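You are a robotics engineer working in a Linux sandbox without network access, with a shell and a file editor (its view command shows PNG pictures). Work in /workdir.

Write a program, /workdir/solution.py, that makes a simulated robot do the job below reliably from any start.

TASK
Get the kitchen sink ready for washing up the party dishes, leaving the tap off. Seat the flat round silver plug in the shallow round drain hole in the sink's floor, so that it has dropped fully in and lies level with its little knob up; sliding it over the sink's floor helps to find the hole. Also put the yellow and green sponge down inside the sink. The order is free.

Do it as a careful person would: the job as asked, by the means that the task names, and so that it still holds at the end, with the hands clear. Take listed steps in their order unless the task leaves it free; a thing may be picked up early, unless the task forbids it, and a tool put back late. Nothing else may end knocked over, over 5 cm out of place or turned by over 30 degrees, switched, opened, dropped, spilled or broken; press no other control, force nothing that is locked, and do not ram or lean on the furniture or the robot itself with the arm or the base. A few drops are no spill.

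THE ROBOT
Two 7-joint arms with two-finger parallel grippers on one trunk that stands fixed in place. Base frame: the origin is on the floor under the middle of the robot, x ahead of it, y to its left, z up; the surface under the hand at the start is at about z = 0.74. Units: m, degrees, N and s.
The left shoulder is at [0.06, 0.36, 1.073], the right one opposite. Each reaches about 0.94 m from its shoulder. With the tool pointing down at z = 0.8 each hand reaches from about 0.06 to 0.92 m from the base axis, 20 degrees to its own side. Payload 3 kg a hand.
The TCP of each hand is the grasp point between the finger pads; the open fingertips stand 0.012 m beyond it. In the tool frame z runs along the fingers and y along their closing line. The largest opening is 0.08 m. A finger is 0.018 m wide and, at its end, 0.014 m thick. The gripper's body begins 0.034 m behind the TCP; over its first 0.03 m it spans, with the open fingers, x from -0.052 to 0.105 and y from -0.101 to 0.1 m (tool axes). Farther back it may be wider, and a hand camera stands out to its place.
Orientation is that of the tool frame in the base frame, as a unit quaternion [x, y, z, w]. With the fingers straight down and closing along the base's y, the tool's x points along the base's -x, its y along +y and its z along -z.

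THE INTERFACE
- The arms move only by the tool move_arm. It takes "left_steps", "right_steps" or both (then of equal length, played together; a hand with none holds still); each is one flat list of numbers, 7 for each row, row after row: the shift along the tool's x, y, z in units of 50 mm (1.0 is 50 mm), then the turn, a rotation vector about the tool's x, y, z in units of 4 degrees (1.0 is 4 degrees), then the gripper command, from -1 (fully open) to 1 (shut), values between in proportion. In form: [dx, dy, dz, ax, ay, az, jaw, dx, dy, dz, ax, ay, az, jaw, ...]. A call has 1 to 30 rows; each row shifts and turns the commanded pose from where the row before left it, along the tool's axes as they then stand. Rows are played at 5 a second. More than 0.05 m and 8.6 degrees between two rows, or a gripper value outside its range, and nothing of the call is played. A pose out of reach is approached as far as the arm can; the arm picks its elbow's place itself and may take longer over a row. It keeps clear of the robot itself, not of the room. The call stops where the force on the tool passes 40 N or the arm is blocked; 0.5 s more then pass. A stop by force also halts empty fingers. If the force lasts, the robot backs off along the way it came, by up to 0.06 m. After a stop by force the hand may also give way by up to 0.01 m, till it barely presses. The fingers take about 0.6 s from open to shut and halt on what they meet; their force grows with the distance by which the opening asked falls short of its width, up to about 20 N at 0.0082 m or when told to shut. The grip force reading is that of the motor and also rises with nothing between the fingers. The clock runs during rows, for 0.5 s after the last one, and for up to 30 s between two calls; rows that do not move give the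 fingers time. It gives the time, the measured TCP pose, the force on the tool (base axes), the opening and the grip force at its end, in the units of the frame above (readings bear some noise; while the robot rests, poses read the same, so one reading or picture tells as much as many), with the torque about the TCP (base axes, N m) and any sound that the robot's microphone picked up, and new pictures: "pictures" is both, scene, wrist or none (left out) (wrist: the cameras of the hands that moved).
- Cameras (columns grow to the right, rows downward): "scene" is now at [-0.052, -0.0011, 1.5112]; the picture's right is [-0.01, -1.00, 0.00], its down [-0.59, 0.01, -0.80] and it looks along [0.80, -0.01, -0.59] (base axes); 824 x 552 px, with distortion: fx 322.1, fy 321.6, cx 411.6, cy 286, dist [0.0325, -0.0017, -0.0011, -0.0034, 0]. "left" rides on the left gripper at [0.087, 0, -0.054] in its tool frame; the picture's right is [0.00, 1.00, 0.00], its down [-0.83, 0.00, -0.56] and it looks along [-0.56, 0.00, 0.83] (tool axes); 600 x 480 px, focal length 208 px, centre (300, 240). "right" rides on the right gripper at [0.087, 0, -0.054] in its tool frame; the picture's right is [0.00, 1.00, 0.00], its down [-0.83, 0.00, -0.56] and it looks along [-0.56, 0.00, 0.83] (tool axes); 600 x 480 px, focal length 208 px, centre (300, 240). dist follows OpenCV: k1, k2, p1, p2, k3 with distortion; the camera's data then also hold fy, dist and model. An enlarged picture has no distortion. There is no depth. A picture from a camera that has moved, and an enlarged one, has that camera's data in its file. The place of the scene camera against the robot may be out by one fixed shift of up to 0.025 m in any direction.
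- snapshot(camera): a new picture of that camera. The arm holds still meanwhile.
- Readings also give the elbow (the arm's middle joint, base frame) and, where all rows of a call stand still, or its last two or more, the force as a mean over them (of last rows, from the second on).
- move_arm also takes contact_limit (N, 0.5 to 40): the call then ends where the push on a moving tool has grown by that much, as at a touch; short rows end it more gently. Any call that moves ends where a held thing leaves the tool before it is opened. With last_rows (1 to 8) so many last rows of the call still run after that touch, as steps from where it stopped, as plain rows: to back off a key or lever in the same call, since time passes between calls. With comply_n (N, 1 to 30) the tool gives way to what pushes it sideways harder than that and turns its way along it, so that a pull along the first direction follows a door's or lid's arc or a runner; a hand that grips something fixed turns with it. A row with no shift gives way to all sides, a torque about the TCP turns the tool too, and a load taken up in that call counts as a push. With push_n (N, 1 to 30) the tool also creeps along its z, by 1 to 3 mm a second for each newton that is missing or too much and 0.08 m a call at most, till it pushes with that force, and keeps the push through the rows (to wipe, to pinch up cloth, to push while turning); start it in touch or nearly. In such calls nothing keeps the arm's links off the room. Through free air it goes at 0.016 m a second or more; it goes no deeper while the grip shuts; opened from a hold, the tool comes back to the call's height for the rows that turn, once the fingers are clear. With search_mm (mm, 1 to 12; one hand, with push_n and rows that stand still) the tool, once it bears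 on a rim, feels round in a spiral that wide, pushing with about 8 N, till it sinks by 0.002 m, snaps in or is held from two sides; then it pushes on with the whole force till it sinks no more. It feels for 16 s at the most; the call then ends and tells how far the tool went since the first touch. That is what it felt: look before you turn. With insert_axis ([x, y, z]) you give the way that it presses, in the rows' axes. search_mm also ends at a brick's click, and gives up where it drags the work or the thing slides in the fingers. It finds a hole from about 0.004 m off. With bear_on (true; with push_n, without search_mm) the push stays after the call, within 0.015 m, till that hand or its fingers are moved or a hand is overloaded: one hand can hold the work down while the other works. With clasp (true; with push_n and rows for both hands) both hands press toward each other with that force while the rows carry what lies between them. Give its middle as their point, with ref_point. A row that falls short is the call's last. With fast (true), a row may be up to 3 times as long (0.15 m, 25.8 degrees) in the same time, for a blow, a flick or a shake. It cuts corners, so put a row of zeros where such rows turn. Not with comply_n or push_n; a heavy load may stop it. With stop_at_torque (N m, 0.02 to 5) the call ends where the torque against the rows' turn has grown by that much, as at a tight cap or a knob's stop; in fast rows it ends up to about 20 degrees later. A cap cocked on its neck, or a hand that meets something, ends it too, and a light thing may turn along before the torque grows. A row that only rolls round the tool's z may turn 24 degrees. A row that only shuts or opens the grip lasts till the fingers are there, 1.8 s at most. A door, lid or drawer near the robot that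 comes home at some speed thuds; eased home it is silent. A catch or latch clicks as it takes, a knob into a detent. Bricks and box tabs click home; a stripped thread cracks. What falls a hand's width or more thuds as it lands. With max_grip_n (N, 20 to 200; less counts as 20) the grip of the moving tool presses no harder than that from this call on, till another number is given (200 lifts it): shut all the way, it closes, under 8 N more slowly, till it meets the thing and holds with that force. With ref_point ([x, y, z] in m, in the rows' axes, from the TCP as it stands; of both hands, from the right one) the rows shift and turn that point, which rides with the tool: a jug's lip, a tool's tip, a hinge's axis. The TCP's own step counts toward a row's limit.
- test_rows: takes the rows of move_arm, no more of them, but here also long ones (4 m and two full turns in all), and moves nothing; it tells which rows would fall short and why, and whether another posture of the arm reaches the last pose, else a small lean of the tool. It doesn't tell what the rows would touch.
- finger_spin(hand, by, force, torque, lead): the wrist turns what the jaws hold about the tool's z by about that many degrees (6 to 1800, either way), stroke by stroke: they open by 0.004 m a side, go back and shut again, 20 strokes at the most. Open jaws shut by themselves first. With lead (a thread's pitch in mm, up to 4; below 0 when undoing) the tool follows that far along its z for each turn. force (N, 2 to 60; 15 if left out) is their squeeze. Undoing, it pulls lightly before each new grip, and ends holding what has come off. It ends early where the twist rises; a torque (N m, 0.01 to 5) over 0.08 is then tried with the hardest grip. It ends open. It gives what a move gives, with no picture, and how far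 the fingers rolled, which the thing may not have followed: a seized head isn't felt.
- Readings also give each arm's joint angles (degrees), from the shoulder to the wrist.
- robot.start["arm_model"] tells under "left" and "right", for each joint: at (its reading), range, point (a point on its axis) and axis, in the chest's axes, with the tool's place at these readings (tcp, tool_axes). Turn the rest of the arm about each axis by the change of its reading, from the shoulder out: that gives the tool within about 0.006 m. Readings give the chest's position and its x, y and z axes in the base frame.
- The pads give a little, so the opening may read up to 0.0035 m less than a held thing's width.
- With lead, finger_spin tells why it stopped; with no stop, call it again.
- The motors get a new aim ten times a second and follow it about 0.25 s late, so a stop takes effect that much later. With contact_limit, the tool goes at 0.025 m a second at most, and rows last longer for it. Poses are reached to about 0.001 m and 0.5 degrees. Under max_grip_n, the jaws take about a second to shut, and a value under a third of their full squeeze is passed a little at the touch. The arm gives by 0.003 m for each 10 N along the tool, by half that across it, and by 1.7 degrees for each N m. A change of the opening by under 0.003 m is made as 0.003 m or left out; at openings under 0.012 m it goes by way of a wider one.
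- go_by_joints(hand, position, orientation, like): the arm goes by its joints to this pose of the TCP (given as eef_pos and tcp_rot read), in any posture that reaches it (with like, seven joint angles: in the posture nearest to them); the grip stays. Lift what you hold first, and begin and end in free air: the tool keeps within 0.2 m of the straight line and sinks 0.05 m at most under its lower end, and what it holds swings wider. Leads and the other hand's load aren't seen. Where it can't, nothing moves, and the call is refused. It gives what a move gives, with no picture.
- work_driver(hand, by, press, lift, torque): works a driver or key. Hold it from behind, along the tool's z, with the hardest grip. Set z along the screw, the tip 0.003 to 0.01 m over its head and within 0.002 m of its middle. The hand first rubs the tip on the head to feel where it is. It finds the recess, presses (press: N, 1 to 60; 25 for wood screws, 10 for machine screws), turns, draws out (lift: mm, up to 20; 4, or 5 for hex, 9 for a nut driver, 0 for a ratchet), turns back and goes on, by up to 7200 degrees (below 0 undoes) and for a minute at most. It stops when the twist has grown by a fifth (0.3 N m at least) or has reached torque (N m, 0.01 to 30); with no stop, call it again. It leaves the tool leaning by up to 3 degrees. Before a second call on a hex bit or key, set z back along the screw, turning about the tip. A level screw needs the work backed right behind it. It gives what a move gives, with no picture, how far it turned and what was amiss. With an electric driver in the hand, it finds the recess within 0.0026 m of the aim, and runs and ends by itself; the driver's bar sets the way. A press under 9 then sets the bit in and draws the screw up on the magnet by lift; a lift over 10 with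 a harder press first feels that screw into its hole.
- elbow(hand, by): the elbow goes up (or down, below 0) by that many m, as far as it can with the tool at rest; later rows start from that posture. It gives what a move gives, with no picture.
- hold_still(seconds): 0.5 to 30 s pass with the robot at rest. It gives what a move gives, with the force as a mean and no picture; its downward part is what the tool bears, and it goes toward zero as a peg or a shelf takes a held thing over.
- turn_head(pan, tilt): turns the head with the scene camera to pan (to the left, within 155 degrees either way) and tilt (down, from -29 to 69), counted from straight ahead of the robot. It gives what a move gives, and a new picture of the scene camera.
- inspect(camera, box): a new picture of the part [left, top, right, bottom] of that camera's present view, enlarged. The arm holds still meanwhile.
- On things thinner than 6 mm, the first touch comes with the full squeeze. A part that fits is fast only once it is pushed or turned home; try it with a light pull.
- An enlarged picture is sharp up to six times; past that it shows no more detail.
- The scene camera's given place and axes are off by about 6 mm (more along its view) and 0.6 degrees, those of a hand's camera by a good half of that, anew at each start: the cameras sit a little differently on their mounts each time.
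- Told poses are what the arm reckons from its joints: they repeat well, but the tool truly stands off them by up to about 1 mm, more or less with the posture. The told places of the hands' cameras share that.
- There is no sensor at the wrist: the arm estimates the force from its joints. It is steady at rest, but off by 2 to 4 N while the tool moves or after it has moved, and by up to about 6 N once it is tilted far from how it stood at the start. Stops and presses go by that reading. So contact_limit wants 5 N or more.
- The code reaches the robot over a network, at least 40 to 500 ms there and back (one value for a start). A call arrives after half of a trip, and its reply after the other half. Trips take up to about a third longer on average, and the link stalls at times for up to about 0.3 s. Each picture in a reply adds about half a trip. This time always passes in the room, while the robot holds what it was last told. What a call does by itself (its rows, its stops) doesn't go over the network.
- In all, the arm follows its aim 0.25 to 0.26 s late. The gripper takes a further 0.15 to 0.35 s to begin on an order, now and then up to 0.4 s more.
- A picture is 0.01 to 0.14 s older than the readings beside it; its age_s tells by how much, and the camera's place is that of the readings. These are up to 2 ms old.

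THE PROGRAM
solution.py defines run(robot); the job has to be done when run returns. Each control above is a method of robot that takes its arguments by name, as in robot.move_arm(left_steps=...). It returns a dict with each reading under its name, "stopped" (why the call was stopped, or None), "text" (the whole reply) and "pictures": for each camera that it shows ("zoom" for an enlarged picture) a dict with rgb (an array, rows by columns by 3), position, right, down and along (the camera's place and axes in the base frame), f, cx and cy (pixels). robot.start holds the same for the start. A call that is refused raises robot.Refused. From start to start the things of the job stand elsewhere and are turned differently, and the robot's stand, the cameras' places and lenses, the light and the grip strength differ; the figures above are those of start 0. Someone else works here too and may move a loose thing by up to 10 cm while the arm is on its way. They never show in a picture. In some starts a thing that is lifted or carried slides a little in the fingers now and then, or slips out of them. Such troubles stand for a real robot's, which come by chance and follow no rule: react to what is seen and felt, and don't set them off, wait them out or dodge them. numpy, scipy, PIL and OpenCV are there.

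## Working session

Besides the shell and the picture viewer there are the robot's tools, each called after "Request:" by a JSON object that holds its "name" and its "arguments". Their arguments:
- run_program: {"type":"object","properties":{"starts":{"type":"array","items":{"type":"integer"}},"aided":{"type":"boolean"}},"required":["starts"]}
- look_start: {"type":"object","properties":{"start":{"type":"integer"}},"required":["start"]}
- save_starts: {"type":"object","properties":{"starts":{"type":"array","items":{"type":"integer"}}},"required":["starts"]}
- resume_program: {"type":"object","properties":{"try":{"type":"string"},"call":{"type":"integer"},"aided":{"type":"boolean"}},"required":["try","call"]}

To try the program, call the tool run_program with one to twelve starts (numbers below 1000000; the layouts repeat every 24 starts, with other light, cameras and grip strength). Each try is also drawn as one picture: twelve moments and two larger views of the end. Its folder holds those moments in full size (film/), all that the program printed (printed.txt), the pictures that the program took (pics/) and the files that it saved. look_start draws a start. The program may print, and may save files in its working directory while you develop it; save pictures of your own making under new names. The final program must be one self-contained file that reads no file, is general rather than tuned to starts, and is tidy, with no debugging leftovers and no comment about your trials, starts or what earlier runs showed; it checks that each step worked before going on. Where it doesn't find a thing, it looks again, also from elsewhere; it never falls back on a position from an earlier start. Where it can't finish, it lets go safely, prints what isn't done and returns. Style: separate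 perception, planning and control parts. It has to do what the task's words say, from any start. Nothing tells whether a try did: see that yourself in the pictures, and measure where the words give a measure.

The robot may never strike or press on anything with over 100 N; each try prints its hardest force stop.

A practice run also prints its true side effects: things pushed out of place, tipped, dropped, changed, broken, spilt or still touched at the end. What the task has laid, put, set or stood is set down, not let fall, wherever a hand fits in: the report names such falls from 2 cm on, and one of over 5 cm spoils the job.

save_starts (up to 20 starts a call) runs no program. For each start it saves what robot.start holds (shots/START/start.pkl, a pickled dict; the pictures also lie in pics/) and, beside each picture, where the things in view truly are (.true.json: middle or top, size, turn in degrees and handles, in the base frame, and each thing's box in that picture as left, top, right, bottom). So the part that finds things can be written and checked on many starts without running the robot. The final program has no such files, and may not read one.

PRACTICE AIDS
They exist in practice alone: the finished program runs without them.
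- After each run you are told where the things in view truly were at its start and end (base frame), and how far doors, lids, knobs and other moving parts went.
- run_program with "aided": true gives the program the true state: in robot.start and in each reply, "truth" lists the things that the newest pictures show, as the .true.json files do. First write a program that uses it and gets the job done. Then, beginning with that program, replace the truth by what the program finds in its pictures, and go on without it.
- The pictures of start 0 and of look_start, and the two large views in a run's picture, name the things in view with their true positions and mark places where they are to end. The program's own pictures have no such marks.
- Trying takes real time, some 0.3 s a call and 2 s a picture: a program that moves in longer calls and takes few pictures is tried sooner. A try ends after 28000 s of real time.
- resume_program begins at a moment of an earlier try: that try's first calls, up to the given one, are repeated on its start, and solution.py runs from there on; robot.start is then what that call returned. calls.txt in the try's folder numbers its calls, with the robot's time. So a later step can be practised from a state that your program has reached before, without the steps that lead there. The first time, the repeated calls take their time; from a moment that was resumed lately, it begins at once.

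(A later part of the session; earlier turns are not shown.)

```bash
cd /workdir && cat src/a_head.py src/c_plan.py
```

```text
"""Get the kitchen sink ready: seat the plug in the drain and set the sponge down in the bowl.

The head camera finds the sink, the hand cameras measure everything that is touched. A thing
that the hand at the sink cannot take upright is first brought to a free spot on the worktop.
Lengths are in metres and angles in degrees, in the base frame unless said otherwise.
"""
from contextlib import suppress
from dataclasses import dataclass, replace
from itertools import product

import cv2
import numpy as np
from scipy.ndimage import gaussian_filter
from scipy.optimize import minimize
from scipy.spatial.transform import Rotation

# The sink unit, in its own frame: from the middle of the bowl, u toward the wall, v to the left.
WORKTOP_Z = 0.91
FLOOR_Z = 0.74
WORKTOP_FRONT, WALL = -0.32, 0.29
BOWL_HALF = np.array([0.173, 0.218])
BOWL_CORNER = 0.04
RIM_FRONT, RIM_BACK, RIM_SIDE = -0.215, 0.28, 0.265
DRAIN_UV = np.array([0.03, 0.0])
DRAIN_RADIUS = 0.045
DRAIN_RINGS = [(0.01, 0.018), (0.0205, 0.0285), (0.031, 0.039)]  # bright, black and bright while it is open
TAP_PIPES = np.array([[[0.235, 0.0, 0.91], [0.235, 0.0, 1.26]],
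                      [[0.235, 0.0, 1.26], [0.14, -0.165, 1.26]],
                      [[0.14, -0.165, 1.26], [0.14, -0.165, 1.15]],
                      [[0.235, -0.06, 0.96], [0.235, -0.06, 1.09]]])
TAP_RADIUS = 0.025

# The things to be handled.
PLUG, SPONGE = "plug", "sponge"
PLUG_RADIUS, PLUG_HEIGHT = 0.034, 0.027
PLUG_CIRCLES = [(PLUG_RADIUS, 0.002), (0.028, 0.005), (0.009, 0.024)]  # radius and height: edge, shoulder, knob
UNDERSIDE_CIRCLES = [(PLUG_RADIUS, 0.0015), (0.027, 0.008), (0.006, 0.0085)]  # edge, hollow, stub
OVERTURNED_TILT, OVERTURNED_MIDDLE = 138, 0.026  # leaning on its knob: the tilt, and the height of the disc's middle
SPONGE_SIZES = [(0.092, 0.062, 0.032), (0.092, 0.032, 0.062), (0.062, 0.032, 0.092)]  # as it may lie


# ------------------------------------------------------------------------------------------------
# Geometry
# ------------------------------------------------------------------------------------------------

def heading(angle):
    """The horizontal unit vector at this angle from the base's x."""
    return np.array([np.cos(np.radians(angle)), np.sin(np.radians(angle))])


def bearing(vector):
    return float(np.degrees(np.arctan2(vector[1], vector[0])))


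def plane_axes(angle):
    """The two horizontal axes, as rows, of a frame turned by this angle."""
    return np.array([heading(angle), heading(angle + 90)])


def lifted(xy, z):
    xy = np.asarray(xy, float)
    return np.concatenate([xy, np.full(xy.shape[:-1] + (1,), z)], axis=-1)


def distance(a, b):
    return np.linalg.norm(np.asarray(a) - b, axis=-1)


def segment_distance(points, a, b):
    share = np.clip((points - a) @ (b - a) / max((b - a) @ (b - a), 1e-9), 0, 1)
    return distance(points, a + share[..., None] * (b - a))


@dataclass(frozen=True)
class Sink:
    centre: np.ndarray
    yaw: float

    @property
    def drain(self):
        return self.world(DRAIN_UV)

    def world(self, uv):
        return self.centre + np.asarray(uv) @ plane_axes(self.yaw)

    def local(self, xy):
        return (np.asarray(xy) - self.centre) @ plane_axes(self.yaw).T

    def with_drain_at(self, xy):
        return replace(self, centre=self.centre + xy - self.drain)

    def inside_bowl(self, xy):
        """How far inside the bowl's walls these points are; below zero outside."""
        over = np.abs(self.local(xy)) - (BOWL_HALF - BOWL_CORNER)
        return BOWL_CORNER - np.linalg.norm(np.maximum(over, 0), axis=-1) - np.minimum(over.max(-1), 0)

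    def inside_rim(self, xy):
        """How far inside the outer edge of the steel rim these points are."""
        u, v = np.moveaxis(self.local(xy), -1, 0)
        return np.minimum(np.minimum(u - RIM_FRONT, RIM_BACK - u), RIM_SIDE - np.abs(v))

    def inside_worktop(self, xy):
        """How far these points are from the worktop's front edge and from the wall."""
        u = self.local(xy)[..., 0]
        return np.minimum(u - WORKTOP_FRONT, WALL - u)

    def surface(self, xy):
        return FLOOR_Z if self.inside_bowl(xy) > 0 else WORKTOP_Z


@dataclass(frozen=True)
class Thing:
    kind: str
    xy: np.ndarray
    base: float  # height of the surface that it lies on
    size: tuple  # length, width, height
    yaw: float = 0.0  # of its length; of an overturned plug, toward its raised edge
    overturned: bool = False

    @property
    def radius(self):
        return PLUG_RADIUS if self.kind == PLUG else np.hypot(*self.size[:2]) / 2

    @property
    def in_bowl(self):
        return self.base == FLOOR_Z

    def corners(self):
        outline = self.xy + np.array(list(product((-0.5, 0.5), repeat=2))) * self.size[:2] @ plane_axes(self.yaw)
        return np.vstack([lifted(outline, self.base), lifted(outline, self.base + self.size[2])])


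# ------------------------------------------------------------------------------------------------
# Planning
# ------------------------------------------------------------------------------------------------

SIDES = ("left", "right")
SHOULDER = {"left": np.array([0.06, 0.36, 1.073]), "right": np.array([0.06, -0.36, 1.073])}
INWARD = {"left": -1, "right": 1}
UPPER_ARM, FOREARM, WRIST_OFFSET, HAND_LENGTH = 0.3266, 0.3928, 0.088, 0.207
SPAN_MIN, SPAN_EASY, SPAN_MAX = 0.22, 0.695, 0.719  # from shoulder to wrist
YAW_MIDDLE, YAW_PLAY = 45, 155  # the last joint's range, counted inward from the arm's bearing
FINGERTIP, FINGER_HALF_WIDTH, FINGER_OUTSIDE = 0.012, 0.009, 0.054

# Balls (x, y, z, radius) that enclose the gripper, its camera and the wrist, in the tool frame.
HAND_BALLS = np.array(
    [[0, y, z, radius] for z, radius in ((-0.052, 0.022), (-0.08, 0.028))
     for y in np.linspace(radius - 0.102, 0.102 - radius, 7)]
    + [[-0.038, 0, -0.06, 0.018], [0.087, 0, -0.055, 0.022], [0.055, 0, -0.08, 0.015]]
    + [[0, 0, z, 0.05] for z in (-0.14, -0.2, -0.25)])

CLUTTER_TOP = 1.14  # nothing on the worktop is taken to be taller
TRAVEL_Z = 1.2
ABOVE_RIM_Z = 1.0
HOVER = 0.06
LEAST_GAP, GOOD_GAP = 0.008, 0.05
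PITCHES = (0, 10, -10, 20, -20, 30, -30, 40, -40, 45, -45, 50, -50)
CARRY, TURN_OVER, SLIDE, DRAG = "carry", "turn over", "slide", "drag"
SLIDE_REACH, DRAG_STROKE = 0.015, 0.08
SWEEP_U, SWEEP_Z = (-0.12, -0.235), 0.929  # out over the bowl's front rim, with the fingertips just clear of it
DETOUR_COST, DRAG_COST = 0.06, 0.15  # costs are counted like missing clearance


@dataclass(frozen=True)
class Pose:
    """The hand points down with its camera opposite to yaw, then pitches its fingers toward yaw."""
    position: np.ndarray
    yaw: float
    pitch: float = 0.0

    @property
    def rotation(self):
        return Rotation.from_euler("yz", [180 - self.pitch, self.yaw], degrees=True)

    @property
    def xy(self):
        return self.position[:2]

    @property
    def z(self):
        return self.position[2]

    def at_height(self, z):
        return replace(self, position=lifted(self.xy, z))

    def raised(self, height):
        return self.at_height(self.z + height)

    def shifted(self, offset):
        return replace(self, position=lifted(self.xy + offset, self.z))

    def steps_to(self, goal, length, angle):
        """Evenly spaced poses up to the goal, at most this far and this much turned from each other."""
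        turn = np.array([goal.yaw - self.yaw, goal.pitch - self.pitch])
        count = int(np.ceil(max(distance(goal.position, self.position) / length, np.linalg.norm(turn) / angle)))
        return [Pose(self.position + share * (goal.position - self.position), *([self.yaw, self.pitch] + share * turn))
                for share in np.arange(1, count + 1) / max(count, 1)]


@dataclass(frozen=True)
class Move:
    """One handling of a thing from contact to goal: gripped, or dragged under the fingertips."""
    way: str
    side: str
    contact: Pose
    goal: Pose


def arm_bearing(side, xy):
    return bearing(xy - SHOULDER[side][:2])


def yaw_strain(side, xy, yaw):
    """How far this yaw turns the last joint from the middle of its range."""
    return yaw - arm_bearing(side, xy) - INWARD[side] * YAW_MIDDLE


def arm_pose(side, position, yaw, pitch=0.0):
    """The pose with its yaw counted the way that the arm's last joint has to turn."""
    return Pose(position, yaw - 360 * np.round(yaw_strain(side, position[:2], yaw) / 360), pitch)


def wrist_point(side, pose):
    along = pose.rotation.as_matrix()[:, 2]
    outward = lifted(heading(arm_bearing(side, pose.xy - HAND_LENGTH * along[:2])), 0)
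    outward -= (outward @ along) * along
    return pose.position - HAND_LENGTH * along - WRIST_OFFSET * outward / np.linalg.norm(outward)


def span(side, pose):
    return distance(wrist_point(side, pose), SHOULDER[side])


def in_reach(side, pose):
    return SPAN_MIN < span(side, pose) < SPAN_MAX + 0.002 and abs(yaw_strain(side, pose.xy, pose.yaw)) < YAW_PLAY


def pulled_in(side, pose, limit=SPAN_EASY):
    """The pose, drawn toward the shoulder until the arm reaches it with ease."""
    while span(side, pose) > limit:
        pose = pose.shifted(-0.005 * heading(arm_bearing(side, pose.xy)))
    return pose


def arm_balls(side, pose):
    """Balls that enclose the wrist and the forearm, with the elbow up."""
    wrist = wrist_point(side, pose)
    length = min(distance(wrist, SHOULDER[side]), SPAN_MAX)
    back = (SHOULDER[side] - wrist) / distance(wrist, SHOULDER[side])
    left = lifted(heading(arm_bearing(side, wrist[:2]) + 90), 0)
    rise = np.arccos(np.clip((FOREARM ** 2 + length ** 2 - UPPER_ARM ** 2) / (2 * FOREARM * length), -1, 1))
    rise += np.radians(12)  # the forearm's axis passes above the elbow
    forearm = np.cos(rise) * back + np.sin(rise) * np.cross(left, back)
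    balls = [[*(wrist + share * forearm), 0.055] for share in (0, 0.07, 0.14, 0.21, 0.28)]
    return np.array(balls + [[*(wrist + INWARD[side] * 0.085 * left + share * forearm), 0.045] for share in (0, 0.07)])


def hand_balls(pose):
    return np.column_stack([pose.position + pose.rotation.apply(HAND_BALLS[:, :3]), HAND_BALLS[:, 3]])


def shortfall(value, wanted):
    return np.maximum(wanted - value, 0)


def grip_height(thing):
    if thing.overturned:
        return OVERTURNED_MIDDLE + 0.002
    return 0.02 if thing.kind == PLUG else max(0.019, thing.size[2] - 0.025)


def cheapest(options):
    """Pairs of a cost and a choice, sorted by their cost."""
    return sorted(options, key=lambda option: option[0])


class Planner:
    """Chooses hand poses and routes from what is known of the sink, the worktop and the things."""

    def __init__(self, sink):
        self.sink = sink
        self.side = min(SIDES, key=lambda side: distance(SHOULDER[side][:2], sink.drain))
        self.worktop = None
        self.things = {}

    # Clearance

    def fixture_gap(self, balls):
        xy, z = balls[:, :2], balls[:, 2]
        local = np.column_stack([self.sink.local(xy), z])
        beside = np.maximum(self.sink.inside_bowl(xy), WORKTOP_FRONT - local[:, 0])
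        above = z - WORKTOP_Z - 0.003
        worktop = np.where(beside > 0, np.hypot(beside, np.maximum(above, 0)), above)
        tap = np.min([segment_distance(local, *pipe) for pipe in TAP_PIPES], axis=0) - TAP_RADIUS
        return (np.min([worktop, z - FLOOR_Z, WALL - local[:, 0], tap], axis=0) - balls[:, 3]).min()

    def clutter_gap(self, balls):
        if self.worktop is None:
            return GOOD_GAP
        return (np.maximum(self.worktop.to_tall(balls[:, :2]), balls[:, 2] - CLUTTER_TOP) - balls[:, 3]).min()

    def gap(self, side, pose):
        hand = hand_balls(pose)
        return min(self.fixture_gap(np.vstack([hand, arm_balls(side, pose)])), self.clutter_gap(hand))

    def route_gap(self, side, route):
        poses = [pose for a, b in zip(route, route[1:]) for pose in a.steps_to(b, 0.02, 10)]
        return min(self.gap(side, pose) for pose in poses + route[-1:])

    def neighbour_gap(self, kind, xy):
        """How far these points are from the other thing."""
        gaps = [distance(xy, other.xy) - other.radius for other in self.things.values() if other.kind != kind]
        return gaps[0] if gaps else np.ones(np.shape(xy)[:-1])

    def finger_gap(self, kind, pose):
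        """The room that the open fingertips have beside the thing."""
        tips = pose.xy + np.outer([-1, 1], (FINGER_OUTSIDE - FINGER_HALF_WIDTH) * heading(pose.yaw + 90))
        gap = self.neighbour_gap(kind, tips)
        if self.worktop is not None:
            gap = np.minimum(gap, self.worktop.to_covered(tips))
        return gap.min() - FINGER_HALF_WIDTH

    def cost(self, side, pose):
        """How awkward a pose is; infinite where the arm cannot take it."""
        if not in_reach(side, pose):
            return np.inf
        gap = self.gap(side, pose)
        if gap < LEAST_GAP:
            return np.inf
        return (1.5 * shortfall(gap, GOOD_GAP) + 0.2 * shortfall(self.clutter_gap(arm_balls(side, pose)), 0)
                + 2 * shortfall(SPAN_EASY, span(side, pose)) + 0.0005 * abs(pose.pitch)
                + 0.0002 * shortfall(100, abs(yaw_strain(side, pose.xy, pose.yaw))))

    def open_hand_cost(self, side, pose, kind):
        gap = self.finger_gap(kind, pose)
        return self.cost(side, pose) + shortfall(gap, 0.025) if gap > 0 else np.inf

    # Places to look from and to rest at

    @staticmethod
    def rest_pose(side):
        return Pose(np.array([0.36, -0.42 * INWARD[side], 1.27]), 0.0)

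    def bowl_view_pose(self, turned=False):
        xy = self.sink.world([-0.03, 0.0])
        yaw = arm_bearing(self.side, xy) + (180 * INWARD[self.side] if turned else 0)
        return pulled_in(self.side, Pose(lifted(xy, ABOVE_RIM_Z), yaw))

    def worktop_view_pose(self, target):
        """The side and the pose from which a hand camera overlooks this part of the worktop."""
        reaches = {side: distance(SHOULDER[side][:2], target) for side in SIDES}
        side = self.side if reaches[self.side] < 0.8 else min(SIDES, key=reaches.get)
        yaw = arm_bearing(side, target)
        xy = SHOULDER[side][:2] + max(reaches[side] - 0.08, 0.3) * heading(yaw)
        u, v = self.sink.local(xy)
        return side, pulled_in(side, Pose(lifted(self.sink.world([min(u, -0.05), v]), TRAVEL_Z), yaw))

    def search_spots(self):
        """The bowl and the parts of the worktop that are worth a look."""
        spots = self.sink.world([[0, 0], [-0.22, 0], [-0.08, 0.42], [-0.08, -0.42], [-0.08, 0.75], [-0.08, -0.75]])
        return [spot for spot in spots if min(distance(SHOULDER[side][:2], spot) for side in SIDES) < 1.0]

    # Routes

    def way_up(self, side, pose):
        """From a pose to the height at which the hand travels and turns freely."""
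        if pose.z > TRAVEL_Z - 0.01:
            return [pose]
        route = [pose, pulled_in(side, pose.at_height(max(ABOVE_RIM_Z, pose.z)), SPAN_MAX - 0.003)]
        direct = route + [pulled_in(side, route[-1].at_height(TRAVEL_Z))]
        if self.sink.inside_bowl(pose.xy) < 0:
            return direct
        middle = self.bowl_view_pose()
        low = pose.at_height(max(pose.z, FLOOR_Z + 0.1))
        for start in (route, [pose, low, low.shifted(middle.xy - low.xy)]):
            over = start[-1].shifted(middle.xy - start[-1].xy).at_height(ABOVE_RIM_Z)
            if self.route_gap(side, start + [over]) > min(0.02, self.gap(side, pose) - 0.002):
                break
        return start + [over, pulled_in(side, over.at_height(TRAVEL_Z))]

    def empty_route(self, side, start, goal):
        """Up, across and down again; between poses in or over the bowl, no higher than its rim."""
        up, down = self.way_up(side, start), self.way_up(side, goal)
        if all(len(way) > 1 and self.sink.inside_bowl(way[0].xy) > 0 for way in (up, down)):
            up, down = up[:-1], down[:-1]
        across = [pulled_in(side, pose, SPAN_EASY + 0.005) for pose in up[-1].steps_to(down[-1], 0.2, 35)[:-1]]
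        return up[1:] + across + down[::-1]

    def carry_route(self, thing, move):
        """From the grip to a little above the goal, as low as there is room for."""
        if move.way == TURN_OVER:
            return self.turning_route(thing, move)
        side, start, goal = move.side, move.contact, move.goal
        line = np.array([pose.xy for pose in start.steps_to(goal, 0.01, 360)] + [start.xy])
        lift = start.raised(0.025)
        for other in self.things.values():
            if other.kind != thing.kind and distance(line, other.xy).min() < other.radius + thing.radius + 0.01:
                lift = lift.at_height(max(lift.z, start.z + other.base + other.size[2] + 0.015 - thing.base))
        over, end = goal.at_height(lift.z), goal.raised(0.025)
        routes = [[lift, over, end], [lift, replace(over, yaw=lift.yaw), over, end],
                  [lift] + self.empty_route(side, lift, end)]
        wanted = min(0.02, self.gap(side, start), self.gap(side, goal)) - 0.002
        return next((route for route in routes if self.route_gap(side, route) > wanted), routes[-1])

    def turning_route(self, plug, move):
        """By way of the rim, which catches the plug's low edge and swings it round between the fingers."""
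        yaw = self.sink.yaw + move.contact.yaw - plug.yaw
        start, end = (arm_pose(move.side, lifted(self.sink.world([u, 0.0]), SWEEP_Z), yaw) for u in SWEEP_U)
        return (self.carry_route(plug, Move(CARRY, move.side, move.contact, start)) + [start, end]
                + self.carry_route(plug, Move(CARRY, move.side, end, move.goal)))

    def lies_in_bowl(self, kind):
        return kind in self.things and self.things[kind].in_bowl

    # Handling

    @staticmethod
    def grip_poses(side, thing):
        """The sponge is taken across its width, the plug by its knob or, when overturned, across its disc."""
        if thing.kind == PLUG and not thing.overturned:
            yaws = arm_bearing(side, thing.xy) + np.arange(0, 360, 15)
        else:
            yaws = thing.yaw + np.array([0, 180])
        z = thing.base + grip_height(thing)
        return [arm_pose(side, lifted(thing.xy, z + (0.0025 if pitch else 0)), yaw, pitch)
                for yaw, pitch in product(yaws, PITCHES)]

    @staticmethod
    def drag_poses(side, thing, spot):
        """Fingertips on the near part of the plug's disc, astride its knob, or on the far part of the sponge."""
        poses = []
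        for yaw, pitch in product(arm_bearing(side, thing.xy) + np.arange(0, 360, 15), PITCHES):
            if thing.overturned:
                tip = lifted(thing.xy, thing.base + OVERTURNED_MIDDLE)
            elif thing.kind == PLUG:
                away = 0.022 * heading(yaw) * (-np.sign(pitch) or np.sign(heading(yaw) @ (spot - thing.xy)) or 1)
                tip = lifted(thing.xy + away, thing.base + 0.006)
            else:
                tip = lifted(thing.xy + 0.15 * thing.size[1] * heading(bearing(thing.xy - spot)),
                             thing.base + thing.size[2])
            pose = arm_pose(side, tip, yaw, pitch)
            lowest_edge = pose.rotation.apply([np.sign(pitch) * FINGER_HALF_WIDTH, 0, FINGERTIP])
            poses.append(replace(pose, position=tip - lowest_edge))
        return poses

    def final_poses(self, thing):
        """Poses, with their costs, in which the hand at the sink can leave the thing where it belongs."""
        if thing.kind == PLUG:
            spots = [self.sink.drain]
        else:
            spots = self.sink.world(list(product((-0.06, -0.03, 0, 0.03), (-0.13, -0.11, -0.09, 0.09, 0.11, 0.13))))
        options = []
        for spot, yaw in product(spots, self.sink.yaw + np.arange(0, 360, 15)):
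            pose = arm_pose(self.side, lifted(spot, FLOOR_Z + grip_height(thing)), yaw)
            cost = self.open_hand_cost(self.side, pose, thing.kind)
            if thing.kind == SPONGE:
                local = np.abs(plane_axes(yaw) @ (self.sink.drain - spot))
                beside_drain = np.linalg.norm(np.maximum(local - np.array(thing.size[:2]) / 2, 0)) - DRAIN_RADIUS
                cost += 2 * shortfall(beside_drain, 0.03)
            if np.isfinite(cost):
                options.append((cost, pose))
        return options

    def free_spot(self, thing):
        """Where the hand at the sink could take the thing upright, with room all round."""
        if thing.in_bowl:
            spots = self.sink.world(list(product((-0.02, 0.01), np.linspace(-0.07, 0.07, 15))))
            cost = np.zeros(len(spots))
        else:
            spots = self.worktop.patch.xy[::2, ::2].reshape(-1, 2)
            reach = distance(spots, SHOULDER[self.side][:2])
            bare = np.min([self.worktop.to_covered(spots), self.worktop.to_unseen(spots),
                           self.sink.inside_worktop(spots) - 0.02, -self.sink.inside_rim(spots) + 0.02], axis=0)
            cost = (3 * shortfall(bare, 0.08) + shortfall(self.worktop.to_tall(spots), 0.15)
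                    + 2 * shortfall(0.75, reach) + 2 * shortfall(reach, 0.38))
        cost += 2 * shortfall(self.neighbour_gap(thing.kind, spots), 0.09) + 0.1 * distance(spots, thing.xy)
        return spots[np.argmin(cost)]

    def is_at_drain(self, kind, xy):
        return kind == PLUG and distance(xy, self.sink.drain) < SLIDE_REACH

    def moves(self, thing):
        """The best ways of bringing the thing home, or a step nearer to that, the very best first."""
        finals = cheapest(self.final_poses(thing))
        if self.is_at_drain(thing.kind, thing.xy) and not thing.overturned:
            return [Move(SLIDE, self.side, goal.shifted(thing.xy - goal.xy), goal) for _, goal in finals]
        spot = self.free_spot(thing)
        stroke = (spot - thing.xy) * min(1, DRAG_STROKE / max(distance(spot, thing.xy), 1e-6))
        carries, drags = [], []
        for side in SIDES:
            for pose in self.grip_poses(side, thing):
                cost = self.open_hand_cost(side, pose, thing.kind)
                if np.isfinite(cost) and side == self.side and pose.pitch == 0 and finals:
                    extra, goal = cheapest([(extra + 0.0001 * abs(goal.yaw - pose.yaw), goal)
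                                            for extra, goal in finals])[0]
                    way = TURN_OVER if thing.overturned else CARRY
                    carries.append((cost + extra - finals[0][0], Move(way, side, pose, goal)))
                else:
                    carries += self.shifts(CARRY, side, pose, spot - thing.xy, cost + DETOUR_COST)
            for pose in self.drag_poses(side, thing, spot):
                drags += self.shifts(DRAG, side, pose, stroke, self.cost(side, pose) + DRAG_COST)
        return [move for _, move in cheapest(cheapest(carries)[:20] + cheapest(drags)[:10])]

    def shifts(self, way, side, pose, offset, cost):
        """The move by the whole offset, else by as much of it as the arm can do in this posture."""
        for share in (1, 0.7, 0.4) if np.isfinite(cost) else ():
            goal = pose.shifted(share * offset)
            extra = self.cost(side, goal)
            if np.isfinite(extra) and share * np.linalg.norm(offset) > 0.015:
                return [(cost + 0.3 * extra + 0.1 * (1 - share), Move(way, side, pose, goal))]
        return []
```

```bash
cd /workdir && cat src/d_do.py
```

```text
# ------------------------------------------------------------------------------------------------
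# Control
# ------------------------------------------------------------------------------------------------

OPEN, HALF_OPEN, ASTRIDE_KNOB, SHUT = -1.0, 0.0, 0.25, 1.0
ROWS_PER_CALL, ROW_SHIFT, ROW_TURN = 30, 0.05, 4.0
FAST, SLOW, CREEP = 0.04, 0.01, 0.003  # length of a row
TOUCH_FORCE, GUARD_FORCE = 6, 12
HELD_WIDTH = {PLUG: (0.014, 0.025), SPONGE: (0.004, 0.07)}
DISC_WIDTH = (0.058, 0.072)
DRAG_DEPTH = {PLUG: 0.005, SPONGE: 0.012}
SEAT_TOLERANCE = 0.003
ROUNDS, ATTEMPTS = 2, 12


class Mishap(Exception):
    """A step did not go as planned; the thing has to be looked for and taken anew."""


class Slip(Mishap):
    """The thing left the fingers."""


class Arm:
    """Moves one arm through poses and keeps track of the pose that it was last told."""

    def __init__(self, robot, side):
        self.robot, self.side = robot, side
        self.reading = robot.start
        self.jaw = OPEN
        self.aim = self.measured
        self.camera_offset = np.zeros(3)  # from its told place, in the tool's axes

    @property
    def measured(self):
        return np.array(self.reading[self.side + "_eef_pos"]), Rotation.from_quat(self.reading[self.side + "_tcp_rot"])

    @property
    def pose(self):
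        position, rotation = self.aim
        _, across, along = rotation.as_matrix().T
        yaw = bearing(across) - 90
        pitch = np.degrees(np.arctan2(along[:2] @ heading(yaw), -along[2]))
        return arm_pose(self.side, position, yaw, pitch)

    @property
    def width(self):
        return self.reading[self.side + "_gripper_width"]

    def _path(self, route, length, angle):
        """Short steps along the route, and one more at its end for the hand to settle."""
        return [pose for a, b in zip([self.pose] + route, route) for pose in a.steps_to(b, length, angle)] + route[-1:]

    def _rows(self, path):
        rows, (position, rotation) = [], self.aim
        for pose in path:
            shift = rotation.inv().apply(pose.position - position)
            turn = (rotation.inv() * pose.rotation).as_rotvec(degrees=True)
            rows += [*(shift / ROW_SHIFT), *(turn / ROW_TURN), self.jaw]
            position, rotation = pose.position, pose.rotation
        return {self.side + "_steps": [float(value) for value in rows]}

    def can_follow(self, route):
        path = self._path(route, 0.25, 60)[:ROWS_PER_CALL]
        return "every row is in reach" in self.robot.test_rows(**self._rows(path))["text"]

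    def play(self, route, length, touch=None):
        """Follow the route; tells whether a touch of this force ended it."""
        path = self._path(route, length, 7)
        for first in range(0, len(path), ROWS_PER_CALL):
            part = path[first:first + ROWS_PER_CALL]
            self.reading = self.robot.move_arm(**self._rows(part), **({"contact_limit": touch} if touch else {}))
            self.aim = part[-1].position, part[-1].rotation
            stopped = self.reading["stopped"]
            if stopped and "as much as was asked" in stopped:
                self.aim = self.measured[0], self.aim[1]
                return True
            if stopped or "out of reach" in self.reading["text"]:
                self.aim = self.measured
            if stopped:
                raise Slip("it slipped out of the fingers") if "left the tool" in stopped else Mishap(stopped)
        return False

    def move(self, route, length=FAST):
        """Follow the route through free air and make sure that the hand got to its end."""
        for part in (route, route[-1:]):
            self.play(part, length)
            miss = distance(self.measured[0], route[-1].position)
            if miss < 0.0015:
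                return
            self.aim = self.measured[0], self.aim[1]
        if miss > 0.01:
            raise Mishap("the arm fell short")

    def feel(self, goal, force=TOUCH_FORCE, length=CREEP):
        """Go toward the goal until something resists twice at the same place; tells whether it did."""
        last = None
        for _ in range(6):
            if not self.play([goal], length, force):
                return False
            if last is not None and distance(self.measured[0], last) < 0.002:
                break
            last = self.measured[0]
        return True

    def approach(self, goal):
        """Go to the goal warily, and come back a little where something is in the way."""
        start = self.pose
        if self.feel(goal, GUARD_FORCE, SLOW) and distance(self.pose.position, goal.position) > 0.005:
            self.move(self.pose.steps_to(start, 0.03, 360)[:1] or [start], SLOW)
            raise Mishap("something is in the hand's way")

    def straighten(self):
        """Long moves swing the elbow aside; this brings it back up. The hand needs free air all round."""
        position, rotation = self.aim
        with suppress(self.robot.Refused):
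            self.reading = self.robot.go_by_joints(
                hand=self.side, position=position.tolist(), orientation=rotation.as_quat().tolist(),
                like=self.robot.start[self.side + "_joint angles"])
            self.aim = self.measured

    def set_jaw(self, jaw):
        if jaw != self.jaw:
            self.jaw = jaw
            self.reading = self.robot.move_arm(**{self.side + "_steps": [0.0] * 6 + [jaw]})

    def _own_parts(self):
        """The corners of the fingers and of the gripper's body, which its camera sees."""
        position, rotation = self.measured
        finger = [(-0.004, 0.017), (0.019, 0.017), (-0.004, -0.05), (0.033, -0.05)]
        parts = [[[x, sign * (self.width / 2 + y), z] for x in (-0.015, 0.015) for y, z in finger] for sign in (-1, 1)]
        parts.append(list(product((-0.05, 0.034), (-0.11, 0.11), (-0.03, -0.06))))
        return [position + rotation.apply(part) for part in parts]

    def _view(self, picture):
        return View(picture, self.measured[1].apply(self.camera_offset), self._own_parts())

    def look(self):
        return self._view(self.robot.snapshot(camera=self.side)["pictures"][self.side])

    def look_closely(self, view, points):
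        """An enlarged picture of the part of the view that holds these points."""
        pixels = np.clip(view.project(points), 0, np.array(view.open.shape[::-1]) - 1)
        box = [int(value) for value in (*pixels.min(0), *pixels.max(0))]
        return self._view(self.robot.inspect(camera=self.side, box=box)["pictures"]["zoom"])


def square(xy, half, z):
    return lifted(xy + half * np.array(list(product((-1, 1), repeat=2))), z)


class Job:
    """Looks, plans and acts until the plug and the sponge are seen where they belong."""

    def __init__(self, robot):
        self.robot = robot
        self.arms = {side: Arm(robot, side) for side in SIDES}
        self.planner = None
        self.expected = {}  # where each thing was last seen or let go
        self.fallen = set()

    # Getting about

    def rest(self, side):
        arm, goal = self.arms[side], Planner.rest_pose(side)
        if distance(arm.pose.position, goal.position) < 0.01:
            return
        if self.planner:
            arm.move(self.planner.empty_route(side, arm.pose, goal))
            arm.straighten()
        else:
            arm.move([pulled_in(side, arm.pose.at_height(goal.z)), goal])

    def use(self, side):
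        """This side's arm, once the other one is out of its way."""
        self.rest(SIDES[1 - SIDES.index(side)])
        return self.arms[side]

    def travel(self, side, goal):
        arm = self.use(side)
        arm.move(self.planner.empty_route(side, arm.pose, goal))
        return arm

    # Looking

    def find_bearings(self):
        """Find the sink, and a first hint of the things, with the head; then measure the drain."""
        for side in SIDES:
            self.rest(side)
        for pan in (None, -25, 25, 0):
            reply = self.robot.snapshot(camera="scene") if pan is None else self.robot.turn_head(pan=pan, tilt=38)
            view = View(reply["pictures"]["scene"])
            sink = find_sink(view)
            if sink is None:
                continue
            self.planner = Planner(sink)
            for kind, find in ((PLUG, find_plug), (SPONGE, find_sponge)):
                thing = find(view, sink, sink.centre, 0.75, False)
                self.expected[kind] = thing.xy if thing else sink.centre
            if self.look_into_bowl(0.07):
                return
        raise Mishap("the sink's drain is nowhere to be seen")

    def calibrate(self):
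        """The hand's camera sits a little off its told place: with the hand turned round, the drain seems to move."""
        planner = self.planner
        pose, first = planner.bowl_view_pose(), planner.sink.drain
        arm = self.travel(planner.side, planner.bowl_view_pose(turned=True))
        second = self.pick_out_drain(arm, arm.look(), 0.025)
        if second is not None:
            arm.camera_offset = pose.rotation.inv().apply(lifted((second - first) / 2, 0))
            planner.sink = planner.sink.with_drain_at((first + second) / 2)

    def note(self, found, in_bowl):
        things = self.planner.things
        for kind, thing in found.items():
            if thing:
                things[kind], self.expected[kind] = thing, thing.xy
            elif kind in things and things[kind].in_bowl == in_bowl:
                del things[kind]

    def pick_out_drain(self, arm, view, doubt):
        sink = self.planner.sink
        return find_drain(arm.look_closely(view, square(sink.drain, doubt + 0.06, FLOOR_Z)), sink, doubt)

    def pick_out_plug(self, arm, view, near, reach, in_bowl):
        """Enlarge the places that may show the plug, until one of them does."""
        sink = self.planner.sink
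        for overturned in (False, True):
            for score, guess in plug_matches(view, sink, near, reach, in_bowl, overturned):
                if score > 0.7:
                    close = arm.look_closely(view, square(guess.xy, 0.07, guess.base))
                    plug = identify_plug(close, sink, guess.xy, in_bowl)
                    if plug:
                        return plug
        return None

    def look_into_bowl(self, drain_doubt=0.012, turned=False):
        """Note what lies in the bowl; tells whether the open drain was seen."""
        planner = self.planner
        arm = self.travel(planner.side, planner.bowl_view_pose(turned))
        arm.set_jaw(OPEN)
        view = arm.look()
        drain = self.pick_out_drain(arm, view, drain_doubt)
        if drain is not None:
            planner.sink = planner.sink.with_drain_at(drain)
        self.note({PLUG: self.pick_out_plug(arm, view, planner.sink.centre, 0.26, True),
                   SPONGE: find_sponge(view, planner.sink, planner.sink.centre, 0.26, True)}, True)
        return drain is not None

    def look_at_worktop(self, spot):
        planner = self.planner
        arm = self.travel(*planner.worktop_view_pose(spot))
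        arm.set_jaw(OPEN)
        view = arm.look()
        found = {}
        if not planner.lies_in_bowl(PLUG):
            found[PLUG] = self.pick_out_plug(arm, view, spot, 0.35, False)
        if not planner.lies_in_bowl(SPONGE):
            found[SPONGE] = find_sponge(view, planner.sink, spot, 0.35, False)
        self.note(found, False)
        planner.worktop = WorktopMap(view, planner.sink, spot, [thing for thing in found.values() if thing])

    def locate(self, kind):
        """Look where the thing should be, then in the bowl and along the worktop."""
        planner = self.planner
        expected = self.expected[kind]
        for spot in [expected] + sorted(planner.search_spots(), key=lambda spot: distance(spot, expected)):
            planner.things.pop(kind, None)
            if planner.sink.inside_bowl(spot) > 0:
                self.look_into_bowl()
                if kind not in planner.things:
                    self.look_into_bowl(turned=True)
            else:
                self.look_at_worktop(spot)
            if kind in planner.things:
                return planner.things[kind]
        return None

    def is_home(self, kind):
        if self.planner is None or not self.planner.lies_in_bowl(kind):
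            return False
        thing = self.planner.things[kind]
        off_drain = distance(thing.xy, self.planner.sink.drain)
        if kind == PLUG:
            return off_drain < SEAT_TOLERANCE and not thing.overturned
        return off_drain > PLUG_RADIUS + thing.size[1] / 2

    # Handling

    def reach_for(self, arm, thing, move):
        """Bring the hand over the thing; returns the thing and the move as seen from there."""
        hover = pulled_in(arm.side, move.contact.raised(HOVER), SPAN_MAX - 0.002)
        route = self.planner.empty_route(arm.side, arm.pose, hover)
        high = [pose for pose in route if pose.z > TRAVEL_Z - 0.01]
        if thing.in_bowl:
            arm.move(route)
        else:
            arm.move(high or [arm.pose])
            arm.approach(hover)
        # From here an overturned plug may show only its edge, so the grip has to tell whether it is still there.
        seen = thing if thing.overturned else find_again(arm.look(), self.planner.sink, thing)
        if seen is None or distance(seen.xy, thing.xy) > 0.02 or abs(turn_between(thing, seen)) > 15:
            raise Mishap("it is no longer where it was seen")
        shift, rise = seen.xy - thing.xy, grip_height(seen) - grip_height(thing)
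        contact = move.contact.shifted(shift).raised(rise)
        if move.way in (CARRY, TURN_OVER):
            contact, goal = replace(contact, yaw=contact.yaw + turn_between(thing, seen)), move.goal.raised(rise)
        else:
            goal = move.goal.shifted(shift)
        arm.move([contact.raised(0.035)], SLOW)
        return seen, replace(move, contact=contact, goal=goal)

    def grip(self, arm, thing, pose):
        by_knob = thing.kind == PLUG and not thing.overturned
        arm.approach(pose.raised(0.007) if by_knob else pose)
        if not (thing.overturned or lies_in_place(arm.look(), self.planner.sink, thing)):
            raise Mishap("it is no longer between the fingers")
        if by_knob:
            arm.set_jaw(HALF_OPEN)
            arm.feel(pose.raised(-0.008))
            arm.move([arm.pose.raised(0.0015)])
        arm.set_jaw(SHUT)
        self.check_hold(arm, thing)

    @staticmethod
    def check_hold(arm, thing):
        least, most = DISC_WIDTH if thing.overturned else HELD_WIDTH[thing.kind]
        if not least < arm.width < most:
            raise Slip("the fingers do not hold it")

    def set_down(self, arm, thing):
        """Lower what the hand holds until it bears on the surface below; press the plug home in the drain."""
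        arm.feel(arm.pose.at_height(self.planner.sink.surface(arm.pose.xy) + FINGERTIP))
        if self.planner.is_at_drain(thing.kind, arm.pose.xy):
            arm.feel(arm.pose.raised(-0.005), GUARD_FORCE)
        self.fallen.discard(thing.kind)

    def carry(self, arm, thing, move):
        self.grip(arm, thing, move.contact)
        route = self.planner.carry_route(thing, move)
        try:
            arm.move(route[:1], SLOW)
            self.check_hold(arm, thing)
            arm.move(route[1:], SLOW if move.way == TURN_OVER else FAST)
            self.check_hold(arm, thing)
        except Slip:
            self.fallen.add(thing.kind)
            raise
        except (Mishap, self.robot.Refused):
            with suppress(Mishap):
                arm.move([arm.pose.at_height(max(arm.pose.z, route[0].z)), route[0]], SLOW)
            self.set_down(arm, thing)
            raise
        self.set_down(arm, thing)

    def slide(self, arm, thing, move):
        self.grip(arm, thing, move.contact)
        arm.play([move.goal.at_height(arm.pose.z)], CREEP)
        self.set_down(arm, thing)

    @staticmethod
    def drag(arm, thing, move):
        arm.set_jaw(ASTRIDE_KNOB)
        arm.feel(move.contact.raised(-DRAG_DEPTH[thing.kind]))
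        pressed = arm.pose.raised(-0.003)
        arm.play([pressed, move.goal.at_height(pressed.z)], SLOW)
        arm.move([arm.pose.raised(0.03)], SLOW)

    def choose(self, thing):
        """The best planned move that the robot's own kinematics can follow."""
        planner = self.planner
        for move in planner.moves(thing):
            arm = self.use(move.side)
            onward = planner.carry_route(thing, move) if move.way in (CARRY, TURN_OVER) else []
            if arm.can_follow(planner.empty_route(move.side, arm.pose, move.contact) + onward + [move.goal]):
                return move
        return None

    def handle(self, thing, move):
        arm = self.use(move.side)
        arm.set_jaw(OPEN)
        try:
            thing, move = self.reach_for(arm, thing, move)
            {CARRY: self.carry, TURN_OVER: self.carry, SLIDE: self.slide, DRAG: self.drag}[move.way](arm, thing, move)
        finally:
            self.expected[thing.kind] = arm.pose.xy
            self.let_go(arm)

    @staticmethod
    def let_go(arm):
        arm.set_jaw(OPEN)
        arm.move([pulled_in(arm.side, arm.pose.raised(0.04), SPAN_MAX - 0.002)], SLOW)

    def bring_home(self, kind):
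        for _ in range(ATTEMPTS):
            try:
                thing = self.locate(kind)
                if thing is None:
                    print(f"The {kind} is nowhere to be seen.")
                    return
                if self.is_home(kind) and kind not in self.fallen:
                    return
                move = self.choose(thing)
                if move is None:
                    print(f"Neither hand can get at the {kind}.")
                    return
                self.handle(thing, move)
            except (Mishap, self.robot.Refused) as mishap:
                print(f"Trying the {kind} again: {mishap}.")

    def undone(self):
        return [kind for kind in (PLUG, SPONGE) if not self.is_home(kind)]

    def work(self):
        """Every look into the bowl judges both things, so one that was disturbed is taken up again."""
        self.find_bearings()
        self.calibrate()
        for _ in range(ROUNDS):
            for kind in self.undone():
                self.bring_home(kind)

    def withdraw(self):
        for side in SIDES:
            with suppress(Mishap, self.robot.Refused):
                self.rest(side)


def turn_between(before, after):
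    """How far a thing's length has turned."""
    return (after.yaw - before.yaw + 90) % 180 - 90


def run(robot):
    job = Job(robot)
    try:
        job.work()
    except (Mishap, robot.Refused) as mishap:
        print(f"Cannot go on: {mishap}.")
    job.withdraw()
    for kind in job.undone():
        print("Not done:", "the plug is not seated in the drain." if kind == PLUG else "the sponge is not in the sink.")
    if not job.undone():
        print("The plug is seated in the drain and the sponge lies in the sink.")
```

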